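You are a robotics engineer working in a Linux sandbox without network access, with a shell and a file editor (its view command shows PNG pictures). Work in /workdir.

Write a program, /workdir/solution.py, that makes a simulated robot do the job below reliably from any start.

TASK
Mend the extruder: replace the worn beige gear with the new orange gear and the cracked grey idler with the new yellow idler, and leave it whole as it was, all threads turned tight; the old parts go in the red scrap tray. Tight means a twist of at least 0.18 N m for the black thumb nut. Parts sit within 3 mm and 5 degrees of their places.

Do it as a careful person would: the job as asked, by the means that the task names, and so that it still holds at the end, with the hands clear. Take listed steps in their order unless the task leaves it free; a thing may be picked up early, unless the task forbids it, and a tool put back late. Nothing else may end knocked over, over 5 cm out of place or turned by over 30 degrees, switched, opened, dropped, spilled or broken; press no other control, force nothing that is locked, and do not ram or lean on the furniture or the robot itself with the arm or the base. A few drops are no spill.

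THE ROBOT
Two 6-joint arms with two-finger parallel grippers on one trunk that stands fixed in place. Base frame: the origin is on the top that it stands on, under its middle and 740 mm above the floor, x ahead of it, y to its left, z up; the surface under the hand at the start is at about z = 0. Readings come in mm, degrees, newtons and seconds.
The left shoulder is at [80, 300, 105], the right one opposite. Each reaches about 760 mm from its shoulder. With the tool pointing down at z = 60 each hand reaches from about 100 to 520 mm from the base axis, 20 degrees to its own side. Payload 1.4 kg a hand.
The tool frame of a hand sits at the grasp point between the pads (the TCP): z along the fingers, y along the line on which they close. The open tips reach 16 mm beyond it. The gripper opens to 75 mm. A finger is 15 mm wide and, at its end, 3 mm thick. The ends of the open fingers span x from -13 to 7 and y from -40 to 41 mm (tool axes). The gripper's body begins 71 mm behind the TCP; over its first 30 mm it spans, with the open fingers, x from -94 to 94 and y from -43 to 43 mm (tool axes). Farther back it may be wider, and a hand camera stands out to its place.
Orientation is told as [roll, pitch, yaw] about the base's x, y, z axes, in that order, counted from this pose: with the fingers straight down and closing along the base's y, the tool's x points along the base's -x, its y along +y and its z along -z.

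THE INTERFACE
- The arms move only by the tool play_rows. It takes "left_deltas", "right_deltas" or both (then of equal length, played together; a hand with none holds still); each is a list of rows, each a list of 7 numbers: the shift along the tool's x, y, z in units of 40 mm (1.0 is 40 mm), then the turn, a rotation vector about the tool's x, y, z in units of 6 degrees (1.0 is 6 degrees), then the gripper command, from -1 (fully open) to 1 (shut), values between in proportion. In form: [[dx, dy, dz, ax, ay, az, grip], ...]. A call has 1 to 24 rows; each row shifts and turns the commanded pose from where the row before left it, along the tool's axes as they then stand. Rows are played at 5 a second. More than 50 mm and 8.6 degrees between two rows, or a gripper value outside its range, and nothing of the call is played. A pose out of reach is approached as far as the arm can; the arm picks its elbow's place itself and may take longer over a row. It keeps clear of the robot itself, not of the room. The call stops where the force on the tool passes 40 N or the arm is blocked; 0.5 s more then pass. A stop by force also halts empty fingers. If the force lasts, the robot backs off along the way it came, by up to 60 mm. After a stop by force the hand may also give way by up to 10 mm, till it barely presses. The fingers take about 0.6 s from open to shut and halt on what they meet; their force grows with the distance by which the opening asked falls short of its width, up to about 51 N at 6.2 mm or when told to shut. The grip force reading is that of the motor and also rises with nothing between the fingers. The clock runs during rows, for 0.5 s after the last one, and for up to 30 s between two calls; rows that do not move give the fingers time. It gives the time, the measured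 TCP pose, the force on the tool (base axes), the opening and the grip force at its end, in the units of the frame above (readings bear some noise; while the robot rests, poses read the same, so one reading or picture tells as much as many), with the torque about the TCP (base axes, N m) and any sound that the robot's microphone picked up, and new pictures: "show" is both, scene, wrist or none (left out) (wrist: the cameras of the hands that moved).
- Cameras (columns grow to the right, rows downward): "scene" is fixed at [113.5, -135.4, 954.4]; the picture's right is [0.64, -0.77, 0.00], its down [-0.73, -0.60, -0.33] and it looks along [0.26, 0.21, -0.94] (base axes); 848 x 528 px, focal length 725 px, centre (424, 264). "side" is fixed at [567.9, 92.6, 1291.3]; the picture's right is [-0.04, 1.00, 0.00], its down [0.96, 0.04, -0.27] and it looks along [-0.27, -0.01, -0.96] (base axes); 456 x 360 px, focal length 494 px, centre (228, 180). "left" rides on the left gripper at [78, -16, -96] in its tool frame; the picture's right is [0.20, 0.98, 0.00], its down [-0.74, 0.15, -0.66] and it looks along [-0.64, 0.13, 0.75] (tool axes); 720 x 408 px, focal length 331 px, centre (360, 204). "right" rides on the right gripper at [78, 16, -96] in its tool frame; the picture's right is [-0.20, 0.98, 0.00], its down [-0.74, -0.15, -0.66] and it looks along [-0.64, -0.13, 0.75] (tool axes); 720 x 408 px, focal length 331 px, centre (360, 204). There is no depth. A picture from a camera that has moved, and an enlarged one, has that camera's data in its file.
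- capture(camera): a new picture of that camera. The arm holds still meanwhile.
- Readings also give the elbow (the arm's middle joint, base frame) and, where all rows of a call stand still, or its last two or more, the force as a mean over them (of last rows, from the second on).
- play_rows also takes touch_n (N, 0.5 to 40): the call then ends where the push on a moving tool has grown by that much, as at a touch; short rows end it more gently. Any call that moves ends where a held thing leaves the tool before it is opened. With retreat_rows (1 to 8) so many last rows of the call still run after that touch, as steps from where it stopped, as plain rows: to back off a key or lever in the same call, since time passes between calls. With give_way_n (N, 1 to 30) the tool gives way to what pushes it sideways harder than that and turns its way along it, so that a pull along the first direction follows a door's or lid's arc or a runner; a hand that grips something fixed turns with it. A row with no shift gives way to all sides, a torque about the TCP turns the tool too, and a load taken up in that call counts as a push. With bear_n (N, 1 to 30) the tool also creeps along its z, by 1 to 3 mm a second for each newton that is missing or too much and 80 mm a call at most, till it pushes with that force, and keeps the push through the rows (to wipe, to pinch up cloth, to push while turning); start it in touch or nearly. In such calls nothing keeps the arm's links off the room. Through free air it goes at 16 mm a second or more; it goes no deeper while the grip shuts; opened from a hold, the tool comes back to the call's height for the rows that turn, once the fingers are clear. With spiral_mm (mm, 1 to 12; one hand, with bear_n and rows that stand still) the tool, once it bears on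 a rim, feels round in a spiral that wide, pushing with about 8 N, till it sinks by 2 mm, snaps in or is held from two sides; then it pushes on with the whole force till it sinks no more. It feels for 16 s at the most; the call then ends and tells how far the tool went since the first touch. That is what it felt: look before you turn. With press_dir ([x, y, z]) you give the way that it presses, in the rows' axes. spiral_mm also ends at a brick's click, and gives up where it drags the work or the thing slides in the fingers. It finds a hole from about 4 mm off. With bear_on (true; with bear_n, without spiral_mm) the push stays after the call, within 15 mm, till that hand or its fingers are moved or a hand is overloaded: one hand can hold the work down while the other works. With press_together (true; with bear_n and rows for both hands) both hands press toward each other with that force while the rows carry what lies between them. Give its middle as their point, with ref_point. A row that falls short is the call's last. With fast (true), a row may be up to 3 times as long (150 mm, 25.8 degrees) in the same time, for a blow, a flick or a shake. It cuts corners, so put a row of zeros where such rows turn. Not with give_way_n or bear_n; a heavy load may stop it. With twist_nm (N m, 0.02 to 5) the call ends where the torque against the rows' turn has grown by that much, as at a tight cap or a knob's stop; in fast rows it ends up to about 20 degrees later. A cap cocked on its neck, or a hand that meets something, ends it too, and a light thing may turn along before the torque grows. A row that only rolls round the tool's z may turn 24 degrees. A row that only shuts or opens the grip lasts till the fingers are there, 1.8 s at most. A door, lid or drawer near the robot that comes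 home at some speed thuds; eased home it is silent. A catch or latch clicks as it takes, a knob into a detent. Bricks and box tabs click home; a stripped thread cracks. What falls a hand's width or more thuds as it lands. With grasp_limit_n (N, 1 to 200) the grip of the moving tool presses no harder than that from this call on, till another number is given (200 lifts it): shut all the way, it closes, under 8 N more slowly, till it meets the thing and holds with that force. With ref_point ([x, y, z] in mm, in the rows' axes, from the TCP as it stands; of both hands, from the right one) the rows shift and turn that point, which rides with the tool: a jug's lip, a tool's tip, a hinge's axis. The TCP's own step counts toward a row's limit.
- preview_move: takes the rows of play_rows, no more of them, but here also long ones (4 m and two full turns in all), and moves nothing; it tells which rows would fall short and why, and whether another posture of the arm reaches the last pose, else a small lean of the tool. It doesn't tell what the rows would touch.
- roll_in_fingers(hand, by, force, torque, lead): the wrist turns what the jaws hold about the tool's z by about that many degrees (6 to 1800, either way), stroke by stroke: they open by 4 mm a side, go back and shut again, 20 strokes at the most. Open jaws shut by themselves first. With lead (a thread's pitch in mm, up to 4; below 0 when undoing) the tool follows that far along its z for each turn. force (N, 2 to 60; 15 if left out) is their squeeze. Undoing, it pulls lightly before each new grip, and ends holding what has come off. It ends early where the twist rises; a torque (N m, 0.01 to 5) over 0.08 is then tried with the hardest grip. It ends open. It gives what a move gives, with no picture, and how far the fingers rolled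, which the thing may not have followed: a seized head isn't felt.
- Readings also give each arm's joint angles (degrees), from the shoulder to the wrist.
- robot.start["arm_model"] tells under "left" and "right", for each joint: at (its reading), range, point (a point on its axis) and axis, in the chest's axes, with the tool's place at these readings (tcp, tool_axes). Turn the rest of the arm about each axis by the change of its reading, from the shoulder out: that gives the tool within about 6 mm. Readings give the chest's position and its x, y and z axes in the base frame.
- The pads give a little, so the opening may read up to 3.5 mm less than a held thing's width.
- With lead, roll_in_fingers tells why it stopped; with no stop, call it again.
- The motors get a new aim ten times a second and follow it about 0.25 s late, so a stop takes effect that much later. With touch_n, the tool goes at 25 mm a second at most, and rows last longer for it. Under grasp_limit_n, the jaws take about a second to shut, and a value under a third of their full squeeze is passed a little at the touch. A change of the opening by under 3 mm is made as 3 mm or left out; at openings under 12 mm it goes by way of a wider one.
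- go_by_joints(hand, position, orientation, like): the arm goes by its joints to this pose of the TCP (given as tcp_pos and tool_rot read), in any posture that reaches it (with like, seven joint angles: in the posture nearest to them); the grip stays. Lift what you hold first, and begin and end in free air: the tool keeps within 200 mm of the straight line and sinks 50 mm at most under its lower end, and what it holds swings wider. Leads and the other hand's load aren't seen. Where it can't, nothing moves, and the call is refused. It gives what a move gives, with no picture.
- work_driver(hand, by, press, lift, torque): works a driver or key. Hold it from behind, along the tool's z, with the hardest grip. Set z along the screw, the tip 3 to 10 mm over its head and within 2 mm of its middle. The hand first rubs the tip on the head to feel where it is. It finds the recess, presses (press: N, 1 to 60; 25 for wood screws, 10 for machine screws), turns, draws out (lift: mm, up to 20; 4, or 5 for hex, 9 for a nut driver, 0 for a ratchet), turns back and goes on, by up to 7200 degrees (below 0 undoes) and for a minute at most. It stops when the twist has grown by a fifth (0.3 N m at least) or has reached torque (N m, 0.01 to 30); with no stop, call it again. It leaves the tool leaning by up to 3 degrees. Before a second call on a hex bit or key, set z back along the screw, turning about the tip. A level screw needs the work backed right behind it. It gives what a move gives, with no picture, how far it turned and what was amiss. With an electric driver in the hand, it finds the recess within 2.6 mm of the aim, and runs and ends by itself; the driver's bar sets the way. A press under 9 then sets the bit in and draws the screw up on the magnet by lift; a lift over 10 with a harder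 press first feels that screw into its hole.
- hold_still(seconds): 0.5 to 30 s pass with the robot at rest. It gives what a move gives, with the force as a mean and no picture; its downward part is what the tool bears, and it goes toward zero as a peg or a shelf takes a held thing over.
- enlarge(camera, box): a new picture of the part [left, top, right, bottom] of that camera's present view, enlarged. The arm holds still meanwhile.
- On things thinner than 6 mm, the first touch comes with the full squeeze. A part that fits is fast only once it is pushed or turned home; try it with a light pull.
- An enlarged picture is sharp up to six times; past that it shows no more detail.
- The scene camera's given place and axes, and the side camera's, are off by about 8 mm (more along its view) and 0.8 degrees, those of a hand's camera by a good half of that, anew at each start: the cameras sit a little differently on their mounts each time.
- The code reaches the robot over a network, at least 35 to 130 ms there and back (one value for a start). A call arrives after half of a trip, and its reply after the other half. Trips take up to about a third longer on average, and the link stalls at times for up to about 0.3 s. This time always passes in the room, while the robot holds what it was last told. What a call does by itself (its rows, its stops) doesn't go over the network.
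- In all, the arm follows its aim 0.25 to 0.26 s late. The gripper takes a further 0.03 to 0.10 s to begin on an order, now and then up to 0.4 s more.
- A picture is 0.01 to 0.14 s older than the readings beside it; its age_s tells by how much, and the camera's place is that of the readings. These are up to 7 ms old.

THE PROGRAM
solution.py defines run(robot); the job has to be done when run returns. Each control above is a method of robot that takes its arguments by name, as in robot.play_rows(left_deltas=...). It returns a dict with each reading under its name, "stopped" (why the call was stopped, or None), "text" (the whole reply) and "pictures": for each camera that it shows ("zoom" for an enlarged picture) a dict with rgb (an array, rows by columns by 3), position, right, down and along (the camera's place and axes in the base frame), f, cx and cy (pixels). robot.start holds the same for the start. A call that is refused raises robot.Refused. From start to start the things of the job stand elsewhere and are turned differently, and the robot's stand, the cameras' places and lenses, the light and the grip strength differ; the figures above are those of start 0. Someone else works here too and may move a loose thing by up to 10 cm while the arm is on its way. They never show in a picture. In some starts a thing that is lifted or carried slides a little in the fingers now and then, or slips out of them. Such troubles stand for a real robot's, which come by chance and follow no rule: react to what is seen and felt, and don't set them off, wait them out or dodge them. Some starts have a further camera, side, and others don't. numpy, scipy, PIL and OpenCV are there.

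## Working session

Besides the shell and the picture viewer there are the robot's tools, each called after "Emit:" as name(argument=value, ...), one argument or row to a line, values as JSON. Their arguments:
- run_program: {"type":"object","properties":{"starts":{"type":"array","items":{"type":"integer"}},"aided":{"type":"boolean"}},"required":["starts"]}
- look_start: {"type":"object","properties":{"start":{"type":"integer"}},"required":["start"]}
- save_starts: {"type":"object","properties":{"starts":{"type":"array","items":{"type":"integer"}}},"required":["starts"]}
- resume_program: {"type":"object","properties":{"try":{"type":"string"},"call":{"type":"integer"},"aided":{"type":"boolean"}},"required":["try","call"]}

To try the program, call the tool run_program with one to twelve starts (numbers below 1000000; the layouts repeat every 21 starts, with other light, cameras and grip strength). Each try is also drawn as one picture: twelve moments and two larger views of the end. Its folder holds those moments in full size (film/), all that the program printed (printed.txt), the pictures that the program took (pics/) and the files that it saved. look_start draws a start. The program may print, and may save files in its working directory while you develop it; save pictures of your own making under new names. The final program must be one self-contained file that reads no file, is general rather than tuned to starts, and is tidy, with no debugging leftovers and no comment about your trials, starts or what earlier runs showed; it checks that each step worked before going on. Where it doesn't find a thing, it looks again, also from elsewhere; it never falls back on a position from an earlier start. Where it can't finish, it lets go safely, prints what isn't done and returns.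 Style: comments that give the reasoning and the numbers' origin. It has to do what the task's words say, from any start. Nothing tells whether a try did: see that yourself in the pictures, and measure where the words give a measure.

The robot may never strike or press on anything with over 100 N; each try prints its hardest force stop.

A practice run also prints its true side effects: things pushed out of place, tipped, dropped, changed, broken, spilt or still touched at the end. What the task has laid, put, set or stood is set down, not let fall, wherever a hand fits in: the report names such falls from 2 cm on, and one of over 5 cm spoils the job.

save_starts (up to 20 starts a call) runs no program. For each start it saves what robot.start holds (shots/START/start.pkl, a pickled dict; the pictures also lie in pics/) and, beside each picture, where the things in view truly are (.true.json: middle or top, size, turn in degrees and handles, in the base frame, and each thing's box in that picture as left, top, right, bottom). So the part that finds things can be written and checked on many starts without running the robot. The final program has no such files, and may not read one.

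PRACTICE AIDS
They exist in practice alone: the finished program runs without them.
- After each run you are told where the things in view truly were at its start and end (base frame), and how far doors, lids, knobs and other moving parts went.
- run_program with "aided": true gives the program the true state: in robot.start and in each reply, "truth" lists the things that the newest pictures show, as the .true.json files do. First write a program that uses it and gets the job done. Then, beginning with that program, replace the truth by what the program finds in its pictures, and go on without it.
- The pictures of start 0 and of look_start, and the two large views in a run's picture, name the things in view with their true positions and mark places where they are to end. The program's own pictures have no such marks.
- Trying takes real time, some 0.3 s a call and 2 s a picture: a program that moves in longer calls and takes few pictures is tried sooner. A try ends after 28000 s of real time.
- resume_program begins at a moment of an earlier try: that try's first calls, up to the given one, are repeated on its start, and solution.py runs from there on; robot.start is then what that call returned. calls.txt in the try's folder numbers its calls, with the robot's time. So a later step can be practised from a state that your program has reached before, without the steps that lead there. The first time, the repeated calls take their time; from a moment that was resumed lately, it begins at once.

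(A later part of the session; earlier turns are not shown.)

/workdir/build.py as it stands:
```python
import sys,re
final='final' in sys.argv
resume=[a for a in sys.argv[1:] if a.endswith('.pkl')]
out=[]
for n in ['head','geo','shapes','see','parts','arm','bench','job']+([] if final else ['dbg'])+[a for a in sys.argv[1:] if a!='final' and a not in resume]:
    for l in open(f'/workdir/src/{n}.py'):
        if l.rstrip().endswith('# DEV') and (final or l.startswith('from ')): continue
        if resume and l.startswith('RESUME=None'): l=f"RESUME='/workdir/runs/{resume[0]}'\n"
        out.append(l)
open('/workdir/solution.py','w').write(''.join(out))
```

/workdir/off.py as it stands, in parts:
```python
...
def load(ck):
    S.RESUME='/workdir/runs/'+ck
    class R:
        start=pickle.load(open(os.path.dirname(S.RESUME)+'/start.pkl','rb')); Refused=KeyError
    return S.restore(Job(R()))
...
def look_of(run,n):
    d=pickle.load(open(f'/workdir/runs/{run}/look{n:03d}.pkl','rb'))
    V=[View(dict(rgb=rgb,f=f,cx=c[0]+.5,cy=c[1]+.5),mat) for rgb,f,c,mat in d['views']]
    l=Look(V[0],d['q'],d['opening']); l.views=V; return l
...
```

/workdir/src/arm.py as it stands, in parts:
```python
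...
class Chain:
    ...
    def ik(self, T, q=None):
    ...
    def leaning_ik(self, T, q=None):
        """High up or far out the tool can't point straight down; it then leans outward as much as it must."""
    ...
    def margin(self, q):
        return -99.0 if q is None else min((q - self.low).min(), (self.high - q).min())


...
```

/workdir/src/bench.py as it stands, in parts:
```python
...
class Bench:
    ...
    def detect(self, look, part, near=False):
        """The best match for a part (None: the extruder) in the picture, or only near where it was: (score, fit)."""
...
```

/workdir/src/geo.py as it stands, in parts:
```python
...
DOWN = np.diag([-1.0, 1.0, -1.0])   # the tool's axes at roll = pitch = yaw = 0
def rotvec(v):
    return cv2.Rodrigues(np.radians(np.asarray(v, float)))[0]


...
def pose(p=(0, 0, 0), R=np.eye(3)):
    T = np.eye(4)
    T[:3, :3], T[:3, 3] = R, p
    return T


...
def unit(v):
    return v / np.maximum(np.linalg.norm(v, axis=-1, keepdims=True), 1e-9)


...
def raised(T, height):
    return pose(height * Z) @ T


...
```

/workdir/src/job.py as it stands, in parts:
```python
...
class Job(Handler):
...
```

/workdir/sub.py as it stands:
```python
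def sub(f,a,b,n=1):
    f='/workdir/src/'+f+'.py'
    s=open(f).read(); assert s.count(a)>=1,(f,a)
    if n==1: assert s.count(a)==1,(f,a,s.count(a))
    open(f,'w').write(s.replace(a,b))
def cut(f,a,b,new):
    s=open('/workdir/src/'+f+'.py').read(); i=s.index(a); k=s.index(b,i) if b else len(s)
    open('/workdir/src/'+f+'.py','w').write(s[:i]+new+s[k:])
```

View /workdir/v/m1.png

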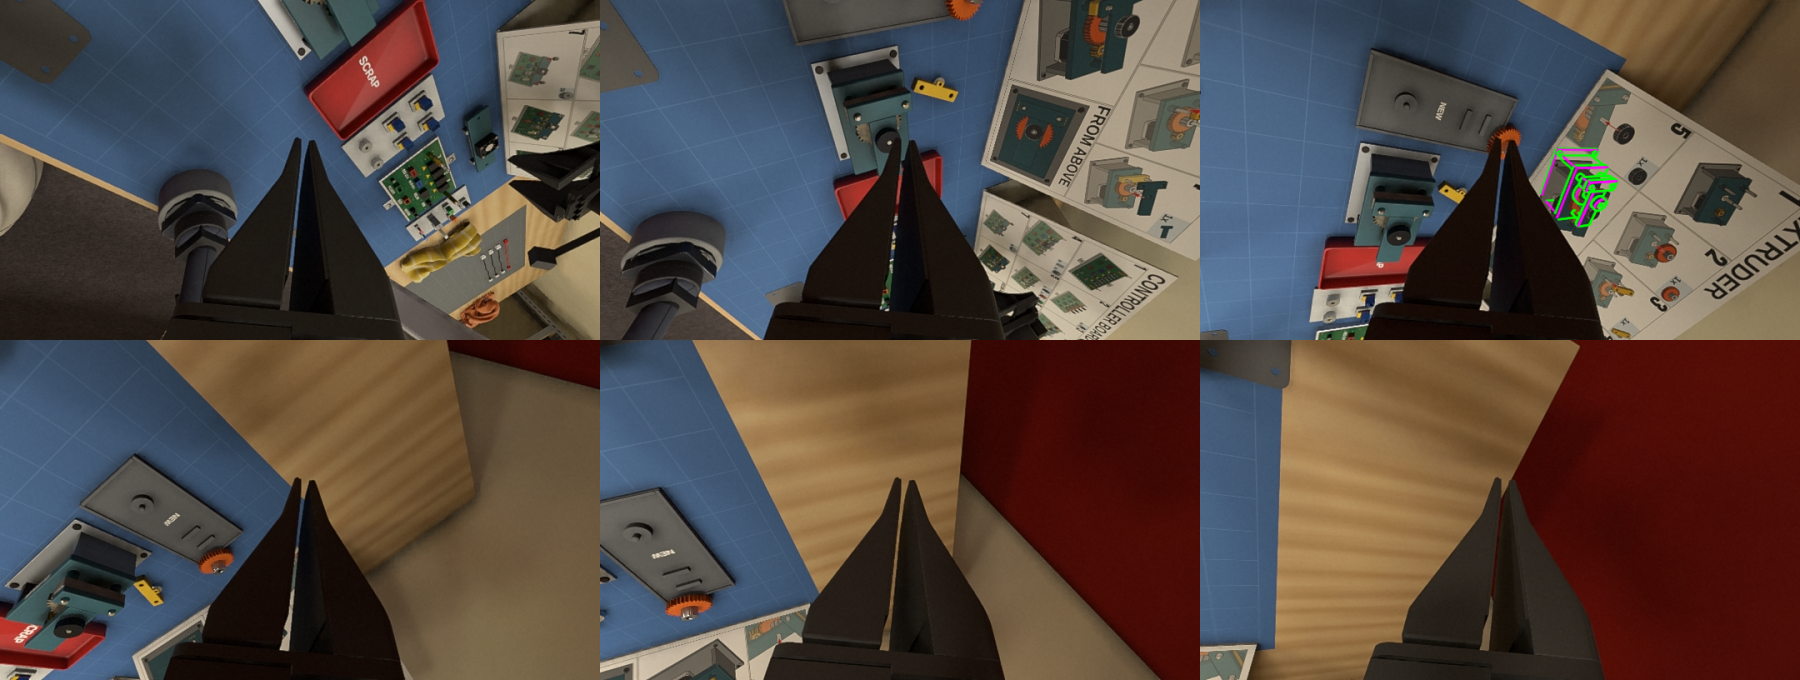

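```bash
cd /workdir && cat cls.py; cat > t20.py <<'E'
from off import *
import glob
runs=sorted(glob.glob('/workdir/runs/0[234][1567]_*')+glob.glob('/workdir/runs/024_*'))
k=int(sys.argv[1])
for run in runs[k::2]:
    run=run.split('/')[-1]
    if not os.path.exists(f'/workdir/runs/{run}/look002.pkl'): continue
    class R:
        start=pickle.load(open(f'/workdir/runs/{run}/start.pkl','rb')); Refused=KeyError
    j=Job(R()); b=j.bench; b.mount=pickle.load(open(f'/workdir/runs/{run}/look003.pkl','rb'))['mount']
    s=run
    for n in range(2,8):
        l=look_of(run,n); sc,f=b.detect(l,None)
        if f and sc>0.25: s+=f" {'' if f.pose[0,3]<350 else 'LEAF'}{sc:.2f}"
    print(s,'mat',l.views[0].mat.round(),flush=True)
E
(python3 t20.py 0 > /tmp/a0 & python3 t20.py 1 > /tmp/a1; wait); sort /tmp/a0 /tmp/a1
```

```text
from ov import *
PAL=np.array([(128,128,128),(200,80,0),(60,140,200),(160,160,0),(0,120,255),(0,255,255),(0,0,255),(170,220,240),(0,0,0),(128,128,128),(255,255,255),(110,30,30),(255,0,255)],np.uint8)
ims=[]
for a in sys.argv[1:]:
    if 'start' in a: run=a; continue
    b,l=load(run,int(a)); v=l.views[0]
    ims+=[v.rgb[:,:,::-1].astype(np.uint8),PAL[v.colours]]
mont(ims,'/workdir/v/m1.png',2,720)
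024_start2 0.76 0.62 0.54 mat [ 76. 102. 132.]
024_start3 0.80 0.72 0.72 mat [ 58.  78. 104.]
024_start4 0.79 0.74 0.77 mat [ 63.  89. 117.]
024_start5 0.54 0.75 0.65 mat [ 63.  89. 119.]
024_start6 0.83 0.79 0.74 mat [116. 154. 202.]
024_start7 0.72 0.71 0.59 mat [ 55.  76. 103.]
027_start10 0.39 0.67 0.63 mat [ 64.  88. 123.]
027_start11 0.53 0.60 mat [54. 69. 86.]
027_start12 0.74 0.55 mat [ 57.  78. 103.]
027_start13 0.54 0.70 0.61 mat [ 63.  83. 108.]
027_start14 0.86 0.68 0.58 0.29 mat [50. 69. 91.]
027_start15 0.82 0.72 0.77 mat [ 51.  74. 104.]
027_start16 0.73 0.58 mat [ 71.  99. 134.]
027_start17 0.80 0.67 0.73 mat [56. 74. 95.]
027_start18 0.69 0.55 mat [ 56.  74. 102.]
027_start19 0.71 0.69 0.70 mat [46. 61. 82.]
027_start8 0.78 0.54 0.47 mat [ 77. 104. 137.]
027_start9 0.49 0.74 0.62 mat [ 63.  85. 111.]
035_start20 0.41 0.68 0.59 mat [52. 72. 97.]
035_start29 0.80 LEAF0.28 0.55 mat [ 62.  82. 111.]
035_start33 0.80 0.54 0.61 mat [55. 74. 94.]
035_start34 0.65 0.69 0.61 0.57 mat [ 60.  78. 100.]
035_start37 0.80 0.64 mat [ 59.  82. 107.]
035_start39 0.75 0.57 mat [51. 69. 95.]
036_start21 0.79 0.69 mat [ 59.  82. 108.]
036_start22 0.71 0.63 mat [ 62.  84. 109.]
036_start23 0.75 0.60 mat [ 67.  92. 124.]
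036_start24 0.82 0.74 0.73 mat [ 68.  93. 120.]
036_start25 0.79 0.71 0.76 mat [ 67.  90. 117.]
036_start26 0.52 0.69 0.63 mat [ 57.  77. 101.]
036_start27 0.86 0.72 0.78 mat [ 63.  86. 116.]
036_start28 0.68 0.77 0.57 mat [ 67.  89. 115.]
036_start30 0.42 0.76 0.63 mat [ 62.  90. 126.]
036_start31 0.38 0.71 0.62 0.54 mat [ 58.  81. 108.]
036_start32 0.30 0.67 0.55 mat [52. 73. 97.]
036_start35 0.40 0.65 0.62 mat [ 58.  83. 111.]
041_start40 0.70 0.54 0.63 mat [ 63.  87. 119.]
041_start41 0.66 0.59 mat [50. 68. 93.]
041_start42 0.82 0.58 mat [ 81. 106. 136.]
041_start43 0.59 LEAF0.66 0.62 mat [ 68.  92. 120.]
041_start44 0.77 0.63 0.29 mat [ 65.  87. 114.]
041_start45 0.82 0.76 0.73 mat [ 59.  79. 102.]
041_start46 0.79 0.72 0.76 mat [ 71.  97. 122.]
041_start47 0.58 0.71 0.60 mat [ 56.  79. 103.]
041_start48 0.82 0.75 0.77 mat [ 65.  88. 113.]
041_start49 0.64 0.70 0.54 mat [50. 69. 87.]
041_start50 0.76 0.55 0.51 mat [53. 70. 90.]
041_start51 0.39 0.71 0.60 mat [ 68.  88. 114.]
```

```bash
cd /workdir && for s in 48 50 46; do echo == $s; n=$(grep -n -m1 "down on new gear" runs/041_start$s/log.txt | cut -d: -f1); sed -n "$n,\$p" runs/041_start$s/log.txt | grep -E "LOOK|down on|grasp|miss|TROUBLE|width|sight|out of reach" | head -$([ $s = 48 ] && echo 34 || echo 18) | cut -c1-230; done
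```

```text
== 48
down on new gear 0.76 [187.64 494.45  10.59] [ 9.51 14.29]
grasp new gear 2.44 [ 0.   0.  28.5] lean 0.00 tool 14.29
  miss [ -5.21 -18.98   0.17   0.02  -0.25 -25.54]
  miss [ -5.19 -18.01   0.     0.03  -0.29 -25.35]
  miss [ -5.98 -18.28  -0.33   0.26  -0.26 -25.24]
LOOK 34 t 548.80 tcp [157.87 484.94  58.45]
  miss [ -4.22 -15.92  -0.21   0.28  -0.11 -21.38]
  miss [ -5.12 -15.65  -0.83   0.26  -0.33 -21.33]
  miss [ -5.02 -15.66  -0.72   0.21  -0.16 -21.09]
LOOK 35 t 556.90 tcp [160.7  486.49  57.36]
TROUBLE the fingers do not get down to the new gear 
LOOK 36 t 572.80 tcp [186.05 494.38 134.01]
down on new gear 0.69 [194.4  504.29  11.22] [-2.06 14.77]
grasp new gear 2.61 [ 0.   0.  28.5] lean 0.00 tool 14.77
  miss [-11.25 -30.43   0.42   0.33   0.23 -40.5 ]
  miss [-10.55 -28.58  -0.87   0.32   0.06 -40.23]
  miss [-11.04 -28.49  -0.75   0.19   0.   -40.24]
LOOK 37 t 588.30 tcp [152.67 495.21  56.53]
  miss [ -8.03 -25.23  -1.23   0.21   0.12 -34.11]
  miss [ -8.39 -24.48  -1.43   0.43   0.01 -33.93]
  miss [ -8.57 -24.67  -1.08   0.3   -0.05 -33.94]
LOOK 38 t 596.30 tcp [158.6  494.69  55.1 ]
TROUBLE the fingers do not get down to the new gear 
LOOK 39 t 612.20 tcp [193.25 503.8  134.8 ]
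down on new gear 0.74 [201.91 510.86  10.8 ] [-2.78 14.74]
grasp new gear 2.93 [-0.  -0.  28.5] lean 0.00 tool 14.74
  miss [-10.55 -28.3    0.11   0.1    0.2  -40.45]
  miss [-10.98 -29.54   0.2    0.24   0.07 -40.57]
  miss [-10.63 -28.24   0.3    0.21  -0.19 -40.31]
LOOK 40 t 628.50 tcp [160.65 503.19  55.28]
  miss [ -7.97 -24.51  -0.45   0.26  -0.11 -34.38]
  miss [ -8.15 -24.82   0.3    0.26  -0.11 -34.38]
  miss [ -9.   -25.94   0.21   0.22  -0.18 -34.49]
LOOK 41 t 636.50 tcp [165.29 502.08  53.53]
== 50
down on new gear 0.74 [246.19 312.61   8.37] [-0.51 10.66]
grasp new gear 2.10 [ 0.   0.  28.5] lean 0.00 tool 10.66
  miss [-0.39 -0.26 -0.66 -0.22 -0.21 -0.04]
LOOK 28 t 425.40 tcp [243.84 322.02  61.66]
TROUBLE the new gear is not where it was 
LOOK 29 t 435.70 tcp [246.01 314.79 133.93]
down on new gear 0.74 [169.42 338.73  -0.64] [5.47 4.43]
grasp new gear 5.65 [ 0.   -1.58 28.54] lean 7.50 tool 7.50
  play 31 [-41.85   8.18 -10.32   4.3   -9.6   79.12] [2.1, 1.7, 1.9] 0.08 35.80 None left hand out of reach, approached as far as the arm can: row 7 (row 7: the arm would meet the robot's body; short by 2.0 mm and 7.0 degrees)
TROUBLE the arm was stopped (out of reach) 
LOOK 30 t 464.50 tcp [169.83 339.44 134.05]
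down on new gear 0.69 [168.63 337.7    2.23] [4.8 1.3]
grasp new gear 5.20 [-0.   -1.58 28.54] lean 7.50 tool 7.50
  miss [ 0.2  -2.39  0.29  0.28 -0.1  -0.12]
  miss [-0.16  0.96  0.66 -0.   -0.21 -0.13]
LOOK 31 t 484.90 tcp [169.99 332.88  54.87]
  miss [ 0.41 -0.14 -0.57 -0.    0.02 -0.02]
LOOK 32 t 488.10 tcp [169.05 333.71  54.75]
== 46
down on new gear 0.70 [368.73 553.06   9.15] [-7.28 10.84]
grasp new gear 1.89 [ 0.   0.  28.5] lean 0.00 tool 10.84
  miss [ -3.   -16.7    5.57   0.53  -0.46 -22.27]
  miss [ -2.45 -16.23   4.36   0.33  -0.42 -22.26]
  miss [ -2.06 -15.96   3.58   0.23  -0.4  -22.26]
LOOK 28 t 424.50 tcp [351.22 562.28  57.72]
  miss [ -5.31 -19.76   4.27   0.41  -0.54 -27.36]
  miss [ -3.94 -20.58   4.71   0.3   -0.41 -27.56]
  miss [ -3.69 -20.3    3.98   0.2   -0.39 -27.55]
LOOK 29 t 432.50 tcp [345.18 562.75  54.88]
TROUBLE the fingers do not get down to the new gear 
LOOK 30 t 447.70 tcp [368.88 556.72 138.54]
down on new gear 0.77 [366.38 554.97   9.05] [-8.1  10.76]
grasp new gear 1.87 [ 0.  -0.  28.5] lean 0.00 tool 10.76
  miss [ -2.86 -18.53   6.35   1.08  -0.32 -23.73]
  miss [ -2.35 -18.07   5.45   0.88  -0.28 -23.73]
  miss [ -2.48 -17.85   5.68   0.77  -0.36 -23.72]
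LOOK 31 t 462.60 tcp [346.67 563.74  55.37]
```

```bash
cd /workdir && sed -n '/LOOK 32/,$p' runs/041_start50/log.txt | head -14 | cut -c1-250; echo == 48; n=$(grep -n -m1 "TROUBLE it slipped" runs/041_start48/log.txt | cut -d: -f1); sed -n "$((n-8)),\$p" runs/041_start48/log.txt | grep -v "  fit" | head -64 | cut -c1-150 | sed 's/real.*//'
```

```text
LOOK 32 t 488.10 tcp [169.05 333.71  54.75]
  fit 32 new gear q 0.73 n 518 match 0.97 area 7718 [-0.21  0.43  0.17 -0.1   0.29 -2.66]
  play 21 [ 0.   -0.54 -0.72  0.9  -0.89  0.26] [-1.2, -3.1, 4.1] 0.08 35.80 None 
  grasp miss 0.55 [-0.9  -1.53 -0.55  0.14  0.12 -0.32]
  play 2 [-0.01 -0.61 -0.68  0.79 -0.73  0.23] [-1.4, -1.9, 3.7] 0.07 18.80 None 
  width 18.80
  play 8 [-0.32  0.07  0.88 -0.29 -0.74  0.14] [-1.2, -1.5, -4.0] 0.06 18.80 None 
TROUBLE a place is out of reach 
CHECKPOINT call 333 t 496.90 stack [] held new gear real 455.34
TROUBLE a place is out of reach 
CHECKPOINT call 333 t 496.90 stack [] held new gear real 455.38
TROUBLE a place is out of reach 
CHECKPOINT call 333 t 496.90 stack [] held new gear real 455.42
TROUBLE a place is out of reach 
== 48
  play 15 [-0.39 -0.49 -0.87  0.84 -0.68 -0.66] [-0.9, 0.9, 2.0] -0.06 44.20 None 
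  at nut 5.04 [-0.06 -0.17 -0.57  0.27 -0.16  0.29]
  play 2 [-0.33 -0.5  -0.68  0.56 -0.6  -0.4 ] [-1.7, 1.3, 3.1] -0.08 23.80 None 
  play 16 [ 0.15  0.33 -0.72  1.   -0.04 -1.77] [3.0, 1.7, 3.6] -0.08 23.30 None 
  play 5 [ 0.32  0.77  1.06 -0.96  0.38 -0.45] [1.2, -0.7, -4.5] -0.06 23.30 None 
  pull 5.65 97.26 100.88 [1.2, -0.7, -4.5] 23.30
  play 5 [ 0.29  0.73  1.08 -0.53  0.33 -0.36] [-0.7, -0.7, -4.5] -0.05 23.30 None 
  play 9 [ 0.34  0.51  2.36 -1.9   0.37 -0.42] [0.3, -0.8, 1.1] -0.03 0.00 stopped in row 7 (left hand): the held thing left the tool; the commanded p
TROUBLE it slipped out of the fingers 
CHECKPOINT call 113 t 219.90 stack ['old gear', 'old idler', 'cover'] held thumb nut 
  play 2 [ 0.03 -0.01  0.    0.   -0.    0.03] [0.4, 0.0, 0.9] 0.02 16.10 None 
  play 3 [ 0.1  -0.25  1.15 -0.7  -0.03  0.01] [-3.3, 0.1, -4.4] -0.02 16.10 None 
  resync [ 0.07 -0.2   1.02 -0.53 -0.04 -0.02] None 
  play 25 [-0.19 -0.62  1.06  0.5   0.24  1.31] [-5.0, 1.7, -4.3] 0.04 16.10 None 
  play 25 [-0.17 -0.56  1.    0.48  0.25  0.93] [-4.1, 0.9, -3.2] 0.05 16.10 None 
  play 1 [-0.17 -0.56  1.    0.48  0.25  0.93] [-4.6, 0.9, -3.9] 0.08 16.10 None 
  play 2 [-0.15 -0.43  0.95  0.47  0.19  0.65] [-5.0, 1.0, -3.1] 0.01 74.60 None 
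  play 10 [-0.14 -0.76 -0.62  0.49 -0.57 -0.34] [0.0, 2.8, 2.9] -0.07 74.60 None 
LOOK 12 t 233.80 tcp [281.68 324.34 131.1 ]
  learn [-0.07  0.92  0.24  0.44 -0.15  0.13] -> [-0.04 -0.   -0.62  0.57 -2.03  0.94  0.02  0.05] [281.35 324.65  -0.43]
  seated thumb nut [ 0.11 -0.21  5.79  0.66  0.7   0.  ]
CHECKPOINT call 123 t 233.80 stack ['old gear', 'old idler', 'cover', 'thumb nut'] held None 
  play 3 [-0.14 -0.67  1.06 -0.94 -0.59 -0.34] [-5.5, 1.6, -3.5] -0.03 74.60 None 
  resync [-0.15 -0.61  1.   -0.66 -0.55 -0.34] None 
  play 8 [-0.29  0.72 -0.62 -0.59 -0.09  0.54] [4.7, 1.0, 2.3] 0.07 74.60 None 
  play 1 [-0.16  0.66 -0.49 -0.68  0.01  0.67] [3.8, 0.0, 2.5] 0.04 74.60 None 
  play 2 [-0.22  0.64 -0.49 -0.55 -0.08  0.31] [4.2, -0.6, 1.6] 0.09 43.70 None 
  play 10 [-0.56 -0.75 -0.74  0.65 -0.87 -0.83] [0.1, 2.4, 2.6] -0.06 43.70 None 
  miss [ 0.38 -0.19 -0.48 -0.03 -0.3   0.16]
LOOK 13 t 242.90 tcp [281.58 325.45 134.02]
  learn [ 0.5   1.07 -0.23 -0.08 -0.18  0.22] -> [-0.04 -0.05 -0.58  0.56 -2.05  0.91  0.03  0.06] [281.28 324.69  -0.45]
  seated thumb nut [-0.06  0.01  5.99  0.63  0.29 -0.  ]
  resync [-0.56 -0.75 -0.74  0.65 -0.87 -0.83] None 
  play 15 [-0.47 -0.62 -0.9   0.84 -0.84 -0.61] [0.1, 0.8, 2.2] -0.04 43.70 None 
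  at nut 5.99 [-0.03 -0.2  -0.41  0.16 -0.12 -0.07]
  play 2 [-0.23 -0.52 -0.84  0.75 -0.53 -0.27] [-1.2, 1.7, 2.4] -0.08 24.00 None 
  play 16 [  12.44   11.48  -10.41   -4.9    -1.33 -106.05] [-1.4, 0.2, -1.6] -0.06 0.00 stopped in row 8 (left hand): the held thing left the tool; t
TROUBLE the arm was stopped (stopped in row 8 (left hand): the held thing left the tool; the commanded pose is now the measured one) 
CHECKPOINT call 135 t 250.80 stack ['old gear', 'old idler', 'cover', 'thumb nut'] held None 
  play 2 [ 0.1  -0.12  0.02 -0.59  0.06  0.71] [1.1, -0.3, 0.8] 0.06 16.10 None 
  play 4 [-0.08 -0.18  1.08 -0.89  0.03  0.52] [-3.5, -0.7, -3.7] 0.07 16.10 None 
  resync [-0.02 -0.14  1.02 -0.67  0.06  0.47] None 
  play 15 [-0.15  0.81 -0.71 -0.67 -0.32  1.2 ] [4.5, 1.0, 2.7] 0.02 16.10 None 
  play 1 [-0.21  0.83 -0.63 -0.56 -0.39  0.75] [4.8, 0.6, 1.9] 0.05 16.10 None 
  play 2 [-0.17  0.64 -0.49 -0.64 -0.3   0.69] [4.7, 1.0, 3.3] 0.06 43.90 None 
  play 10 [-0.47 -0.63 -0.56  0.53 -0.84 -0.51] [0.8, 2.1, 2.8] -0.05 43.90 None 
  miss [-0.1  -0.35  1.    0.16 -0.12 -0.17]
LOOK 14 t 262.10 tcp [281.15 324.81 132.57]
  learn [ 0.44  0.96 -0.07 -0.14 -0.19  0.16] -> [-0.03 -0.1  -0.55  0.55 -2.06  0.89  0.03  0.06] [281.12 324.48  -0.44]
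  seated thumb nut [-0.09 -0.19  5.72  0.5   0.12 -0.  ]
  resync [-0.47 -0.63 -0.56  0.53 -0.84 -0.51] None 
  play 15 [-0.29 -0.7  -0.73  0.71 -0.73 -0.51] [1.0, 1.0, 2.0] -0.07 43.90 None 
  at nut 5.72 [-0.34 -0.01 -0.65  0.04  0.07  0.11]
  play 2 [-0.2  -0.64 -0.74  0.74 -0.61 -0.41] [-0.9, 1.7, 1.5] -0.24 23.80 None 
  play 16 [  11.88   11.15  -10.04   -5.23   -2.4  -100.18] [-0.9, -0.1, -0.4] 0.08 0.00 stopped in row 8 (left hand): the held thing left the tool; t
TROUBLE the arm was stopped (stopped in row 8 (left hand): the held thing left the tool; the commanded pose is now the measured one) 
CHECKPOINT call 148 t 270.60 stack ['old gear', 'old idler', 'cover', 'thumb nut'] held None 
  play 2 [ 0.15  0.11 -0.13 -0.35 -1.11  0.05] [0.1, -0.7, 0.1] 0.05 15.80 None 
  play 4 [ 0.22 -0.03  0.92 -0.08 -0.38 -0.09] [-2.5, -0.5, -4.6] 0.06 16.10 None 
  resync [ 0.11 -0.04  0.92  0.03 -0.48 -0.09] None 
  play 16 [-0.27  0.78 -0.76 -0.56 -0.63  1.01] [4.0, 0.7, 2.6] 0.05 16.10 None 
  play 1 [-0.26  0.77 -0.76 -0.56 -0.63  0.61] [4.6, 0.5, 1.7] 0.06 16.10 None 
  play 2 [-0.11  0.59 -0.55 -0.41 -0.5   0.57] [2.9, -0.7, 2.3] 0.05 43.90 None 
  play 10 [-0.34 -0.64 -0.57  0.41 -0.84 -0.56] [0.3, 1.0, 2.8] -0.05 43.90 None 
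```

```bash
cd /workdir && sed -n '/LOOK 14 /,/LOOK 19 /p' runs/041_start48/log.txt | grep -A4 -E "at nut" | cut -c1-170 | sed 's/real.*//'; sed -n '133,137p' runs/041_start48/calls.txt | cut -c1-300; ls runs/041_start48 | grep -v -E "^(ck|look|fits)"; ls runs/041_start48/film
```

```text
  at nut 5.72 [-0.34 -0.01 -0.65  0.04  0.07  0.11]
  play 2 [-0.2  -0.64 -0.74  0.74 -0.61 -0.41] [-0.9, 1.7, 1.5] -0.24 23.80 None 
  play 16 [  11.88   11.15  -10.04   -5.23   -2.4  -100.18] [-0.9, -0.1, -0.4] 0.08 0.00 stopped in row 8 (left hand): the held thing left the tool; the commanded pose is
TROUBLE the arm was stopped (stopped in row 8 (left hand): the held thing left the tool; the commanded pose is now the measured one) 
CHECKPOINT call 148 t 270.60 stack ['old gear', 'old idler', 'cover', 'thumb nut'] held None 
--
  at nut 5.47 [-0.66 -0.44  0.07  0.33 -0.03  0.08]
  play 2 [ 0.03 -0.55 -0.62  0.58 -0.53 -0.32] [1.5, 1.7, 2.7] -0.13 23.80 None 
  play 16 [  12.     11.58  -10.4    -4.91   -1.5  -102.71] [-1.8, -1.8, -2.3] -0.09 0.00 stopped in row 8 (left hand): the held thing left the tool; the commanded pose i
TROUBLE the arm was stopped (stopped in row 8 (left hand): the held thing left the tool; the commanded pose is now the measured one) 
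CHECKPOINT call 161 t 290.70 stack ['old gear', 'old idler', 'cover', 'thumb nut'] held None 
--
  at nut 5.97 [-0.48 -1.18  0.54  0.32  0.16 -0.13]
  play 2 [-0.31 -0.44 -0.59  0.4  -0.66 -0.57] [-0.9, 0.1, 2.6] -0.08 23.80 None 
  play 16 [  11.89   11.37  -10.3    -5.15   -2.01 -104.21] [-1.0, -0.6, -0.8] -0.06 0.00 stopped in row 8 (left hand): the held thing left the tool; the commanded pose i
TROUBLE the arm was stopped (stopped in row 8 (left hand): the held thing left the tool; the commanded pose is now the measured one) 
CHECKPOINT call 174 t 309.90 stack ['old gear', 'old idler', 'cover', 'thumb nut'] held None 
--
  at nut 5.42 [ 0.25 -0.57  0.66  0.09  0.05 -0.03]
  play 2 [-0.32 -0.59 -0.47  0.32 -0.67 -0.56] [-1.1, 0.7, 3.5] -0.09 24.20 None 
  play 16 [ 0.23  0.31 -0.64  0.89  0.28 -1.65] [3.0, 0.2, 3.6] -0.04 24.20 None 
  play 5 [ 0.68  0.63  0.97 -0.84  0.98 -0.06] [-0.9, -1.9, -2.9] -0.08 24.20 None 
  pull 6.03 97.07 101.58 [-0.9, -1.9, -2.9] 24.20
133 247.6 s play_rows
134 248.8 s play_rows
135 250.8 s play_rows
136 251.9 s play_rows
137 253.3 s play_rows
calls.txt
film
film.png
log.txt
pics
printed.txt
solution.py
start.pkl
00_0s.png
01_46s.png
02_82s.png
03_110s.png
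04_159s.png
05_228s.png
06_321s.png
07_443s.png
08_610s.png
09_716s.png
10_839s.png
11_970s.png
```

```bash
cd /workdir && python3 ov.py 041_start48 13 14 17 -p >/dev/null; python3 -c "
import cv2
im=cv2.imread('/workdir/v/m1.png'); cv2.imwrite('/workdir/v/m1.png',cv2.resize(im,None,fx=.8,fy=.8,interpolation=cv2.INTER_AREA))"
```

```text
(no output)
```

View /workdir/v/m1.png

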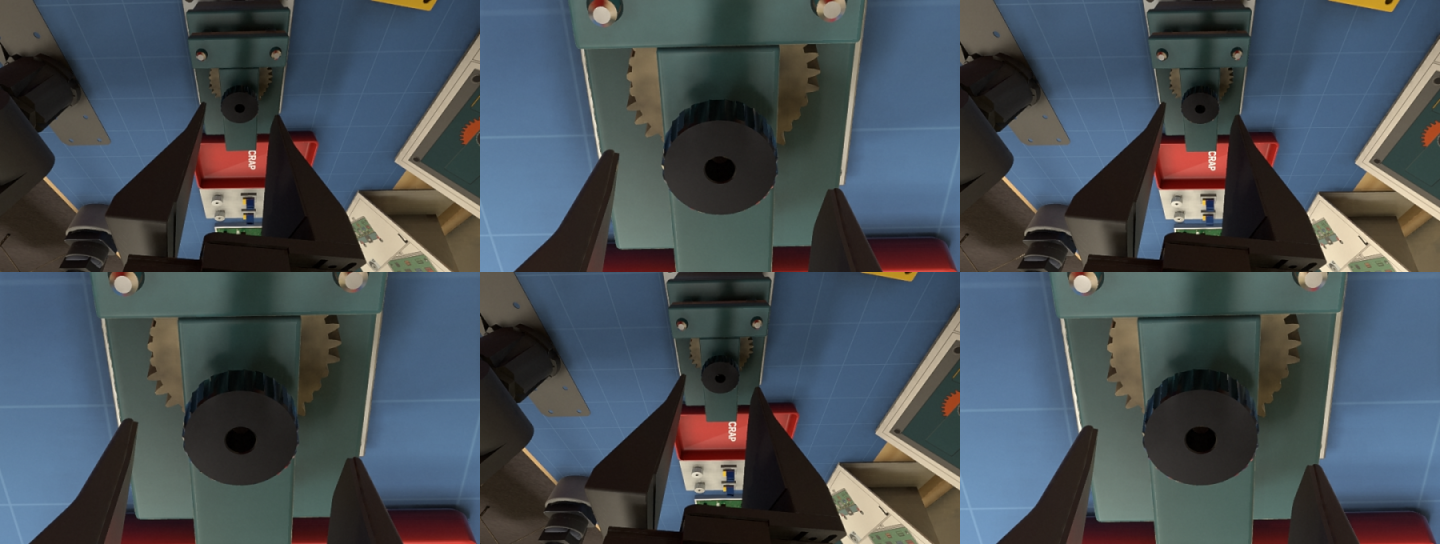

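```bash
cd /workdir && cat > t21.py <<'E'
from off import *
j=load('041_start50/ck333.pkl'); a=j.arm; c=a.chain
print(a.aim,a.q,c.low,c.high,c.base,a.command[:3,3])
q=a.aim
for h in range(0,115,15):
    T=raised(a.command,h); q1=c.ik(T,a.aim); q=c.ik(T,q) if q is not None else None
    try: q2=c.leaning_ik(T,a.aim)
    except Trouble: q2=None
    print(h,q1,q,q2,c.ik(T))
E
python3 t21.py; sed -n '/LOOK 29/,/TROUBLE the arm was/p' runs/041_start50/log.txt | grep -v "  fit" | cut -c1-140
```

```text
[ 13.82 -32.04 146.44  68.23  96.66 -68.63] [ 13.5  -31.97 147.31  67.94  95.91 -68.48] [-148.  -88.    2.  -88.    2. -118.] [173. 118. 175.  88. 178. 118.] [ 60.  300.2   0. ] [172.46 334.27  48.74]
0 [ 13.81 -32.03 146.44  68.23  96.66 -68.63] [ 13.81 -32.03 146.44  68.23  96.66 -68.63] [ 13.81 -32.03 146.44  68.23  96.66 -68.63] [ 13.81 -32.03 146.44  68.23  96.66 -68.63]
15 [ 13.81 -32.69 143.27  72.05  96.66 -68.63] [ 13.81 -32.69 143.27  72.05  96.66 -68.63] [ 13.81 -32.69 143.27  72.05  96.66 -68.63] [ 13.81 -32.69 143.27  72.05  96.66 -68.63]
30 [ 13.81 -33.05 140.01  75.67  96.66 -68.63] [ 13.81 -33.05 140.01  75.67  96.66 -68.63] [ 13.81 -33.05 140.01  75.67  96.66 -68.63] [ 13.81 -33.05 140.01  75.67  96.66 -68.63]
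45 [ 13.81 -33.15 136.64  79.14  96.66 -68.63] [ 13.81 -33.15 136.64  79.14  96.66 -68.63] [ 13.81 -33.15 136.64  79.14  96.66 -68.63] [ 13.81 -33.15 136.64  79.14  96.66 -68.63]
60 [ 13.81 -33.02 133.17  82.48  96.66 -68.63] [ 13.81 -33.02 133.17  82.48  96.66 -68.63] [ 13.81 -33.02 133.17  82.48  96.66 -68.63] [ 13.81 -33.02 133.17  82.48  96.66 -68.63]
75 [ 13.81 -32.69 129.61  85.71  96.66 -68.63] [ 13.81 -32.69 129.61  85.71  96.66 -68.63] [ 13.81 -32.69 129.61  85.71  96.66 -68.63] [ 13.81 -32.69 129.61  85.71  96.66 -68.63]
90 [ 13.81 -32.17 125.94  88.86  96.66 -68.63] [ 13.81 -32.17 125.94  88.86  96.66 -68.63] [ 18.21 -36.81 128.22  86.81  99.88 -64.17] [ 13.81 -32.17 125.94  88.86  96.66 -68.63]
105 [ 13.81 -31.47 122.16  91.94  96.66 -68.63] [ 13.81 -31.47 122.16  91.94  96.66 -68.63] [ 30.6  -43.9  129.08  86.95 108.84 -52.18] [ 13.81 -31.47 122.16  91.94  96.66 -68.63]
LOOK 29 t 435.70 tcp [246.01 314.79 133.93]
down on new gear 0.74 [169.42 338.73  -0.64] [5.47 4.43]
  preview [169.42 338.73  27.86] [  2.63 -35.93 145.87  69.25  88.82 -83.81] left hand would fall short: row 12, 13, 14, 15, 16, 17, 18, 19 
  preview [169.42 338.73  27.86] [  1.2  -32.77 144.6   67.32  88.82 -70.23] left hand would fall short: row 12, 13, 14, 15, 16, 17, 18, 19 
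  preview [169.42 338.73  27.86] [ -1.18 -29.94 143.35  65.73  88.82 -57.61] left hand would fall short: row 12, 13, 14, 15, 16, 17, 18, 19 
  preview [169.42 338.73  27.86] [ -4.23 -27.56 142.2   64.48  88.82 -45.67] left hand would fall short: row 12, 13, 14, 15, 16, 17, 18, 19 
  preview [169.42 338.73  27.86] [-41.55 -36.43 146.05  69.56  88.82  82.01] left hand would fall short: row 12, 13, 14, 15, 16, 17, 18, 19 
  preview [169.42 338.73  27.86] [-40.31 -33.22 144.79  67.59  88.82  68.26] left hand would fall short: row 12, 13, 14, 15, 16, 17, 18, 19 
  preview [169.42 338.73  27.86] [-35.08 -27.88 142.36  64.64  88.82  43.48] left hand would fall short: row 13, 14, 16, 17, 19 (row 13: the
  preview [169.42 338.73  27.86] [-38.05 -30.34 143.53  65.94  88.82  55.51] left hand would fall short: row 12, 13, 14, 15, 16, 17, 18, 19 
  preview [169.27 340.29  27.83] [-11.   -35.94 144.94  70.91  81.36 -97.48] left hand would fall short: row 12, 13, 14, 15, 16, 17, 18, 19 
  preview [169.97 337.24  27.9 ] [ 11.45 -27.67 143.99  66.78  95.18 -59.76] left hand would fall short: row 12, 13, 14, 15, 16, 17, 18, 19 
  preview [168.87 340.2   27.83] [-11.08 -35.4  144.74  68.6   81.42 -82.44] left hand would fall short: row 12, 13, 14, 15, 16, 17, 18, 19 
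  preview [170.34 337.44  27.9 ] [  7.04 -23.34 141.71  65.8   94.34 -49.15] left hand would fall short: row 12, 13, 14, 15, 16, 17, 18, 19 
  preview [168.5  340.01  27.83] [-11.69 -34.85 144.55  66.44  81.96 -67.95] left hand would fall short: row 12, 13, 14, 15, 16, 17, 18, 19 
  preview [170.64 337.72  27.9 ] [  2.12 -19.83 139.64  65.21  93.37 -39.08] left hand would fall short: row 17 (row 17: the arm would meet 
  preview [168.2  339.73  27.83] [-12.75 -34.33 144.37  64.53  82.89 -53.95] left hand would fall short: row 12, 13, 14, 15, 16, 17, 18, 19 
  preview [169.68 340.29  27.9 ] [-41.69 -20.29 139.93  65.28  84.13  36.63] left hand would fall short: row 17, 19 (row 17: the arm would m
  preview [169.27 340.3   27.9 ] [-46.55 -23.93 142.04  65.91  83.17  46.77] left hand would fall short: row 12, 13, 14, 15, 16, 17, 18, 19 
  preview [171.36 336.01  28.32] [ 13.33 -15.74 139.6   66.57  98.63 -42.12] left hand would fall short: row 14, 17 (row 14: the arm would m
grasp new gear 5.65 [ 0.   -1.58 28.54] lean 7.50 tool 7.50
  play 3 [-0.12 -0.43  0.84 -0.56 -0.62 -0.28] [-3.8, 2.6, -3.1] -0.03 74.80 None 
  resync [-0.17 -0.38  0.84 -0.39 -0.64 -0.34] None 
  play 26 [ 0.66  0.24 -0.7  -0.42  0.92 -1.57] [2.5, -0.1, 3.9] -0.05 74.80 None 
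  play 26 [ 0.37  0.24 -0.69 -0.43  0.68 -0.52] [3.9, 1.0, 2.2] -0.08 74.80 None 
  play 7 [-0.27 -0.1  -0.96  0.7  -0.54 -0.44] [-0.7, 2.2, 2.4] -0.06 74.80 None 
  play 2 [-0.2  -0.11 -0.84  0.45 -0.56 -0.36] [-0.7, 1.5, 2.7] -0.05 35.80 None 
  play 31 [-41.85   8.18 -10.32   4.3   -9.6   79.12] [2.1, 1.7, 1.9] 0.08 35.80 None left hand out of reach, approached as far as the arm c
TROUBLE the arm was stopped (out of reach) 
```

```bash
cd /workdir && cat > t21.py <<'E'
from off import *
j=load('041_start50/ck333.pkl'); a=j.arm; c=a.chain
rng=np.random.default_rng(0); n=bad=jump=lim=0
while n<1500:
    r=rng.uniform(95,560); lean=rng.choice([0,8,15,30,40,70]); d=rng.uniform(0,360)
    T=pose(c.base+[r,0,rng.uniform(15,40)+(70 if lean==70 else 0)],rotvec(lean*(rotvec(d*Z)@X))@rotvec(rng.uniform(0,360)*Z)@DOWN)
    q=c.ik(T)
    if c.margin(q)<2 or c.margin(c.ik(raised(T,25)))<2: continue
    n+=1; H=155-T[2,3]
    try: Q=np.array([q]+[c.leaning_ik(raised(T,s*H),q) for s in np.linspace(0,1,int(H/15)+2)[1:]])
    except Trouble:
        bad+=1
        if bad<8: print('fail r',round(r),lean,q.round())
        continue
    if np.abs(np.diff(Q,axis=0)).max()>15:
        jump+=1
        if jump<6: print('jump r',round(r),lean,q.round(),Q[-1].round())
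    elif min(c.margin(x) for x in Q)<-3:
        lim+=1
        if lim<4: print('lim r',round(r),lean,q.round(),Q[-1].round())
print(n,bad,jump,lim)
E
python3 t21.py | tail -1; python3 - <<'E'
from sub import sub
sub('arm','''        """High up or far out the tool can't point straight down; it then leans outward as much as it must."""
        axis = np.cross(unit((T[:3, 3] - self.base) * [1, 1, 0]), Z)
        for lean in range(0, 60, 2):
            found = self.ik(pose(T[:3, 3], rotvec(axis * lean) @ T[:3, :3]), q)
''','''        """High up or far out the tool can't point straight down; it then leans outward as much as it must.
        Near the arm's foot it swings about the wrist for that, which keeps the wrist off the first joint's axis."""
        out = (T[:3, 3] - self.base) * [1, 1, 0]
        axis, swing = np.cross(unit(out), Z), unit(out) * np.interp(np.linalg.norm(out), (140, 210), (3.3, 0))
        for lean in range(0, 60, 2):
            found = self.ik(pose(T[:3, 3] + swing * lean, rotvec(axis * lean) @ T[:3, :3]), q)
''')
E
python3 build.py; python3 t21.py
```

```text
1500 80 2 0
fail r 182 70 [-53.  10. 138.  75.  27.  -8.]
fail r 256 70 [ 32.  13. 117.  79. 157.  88.]
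1500 2 0 0
```

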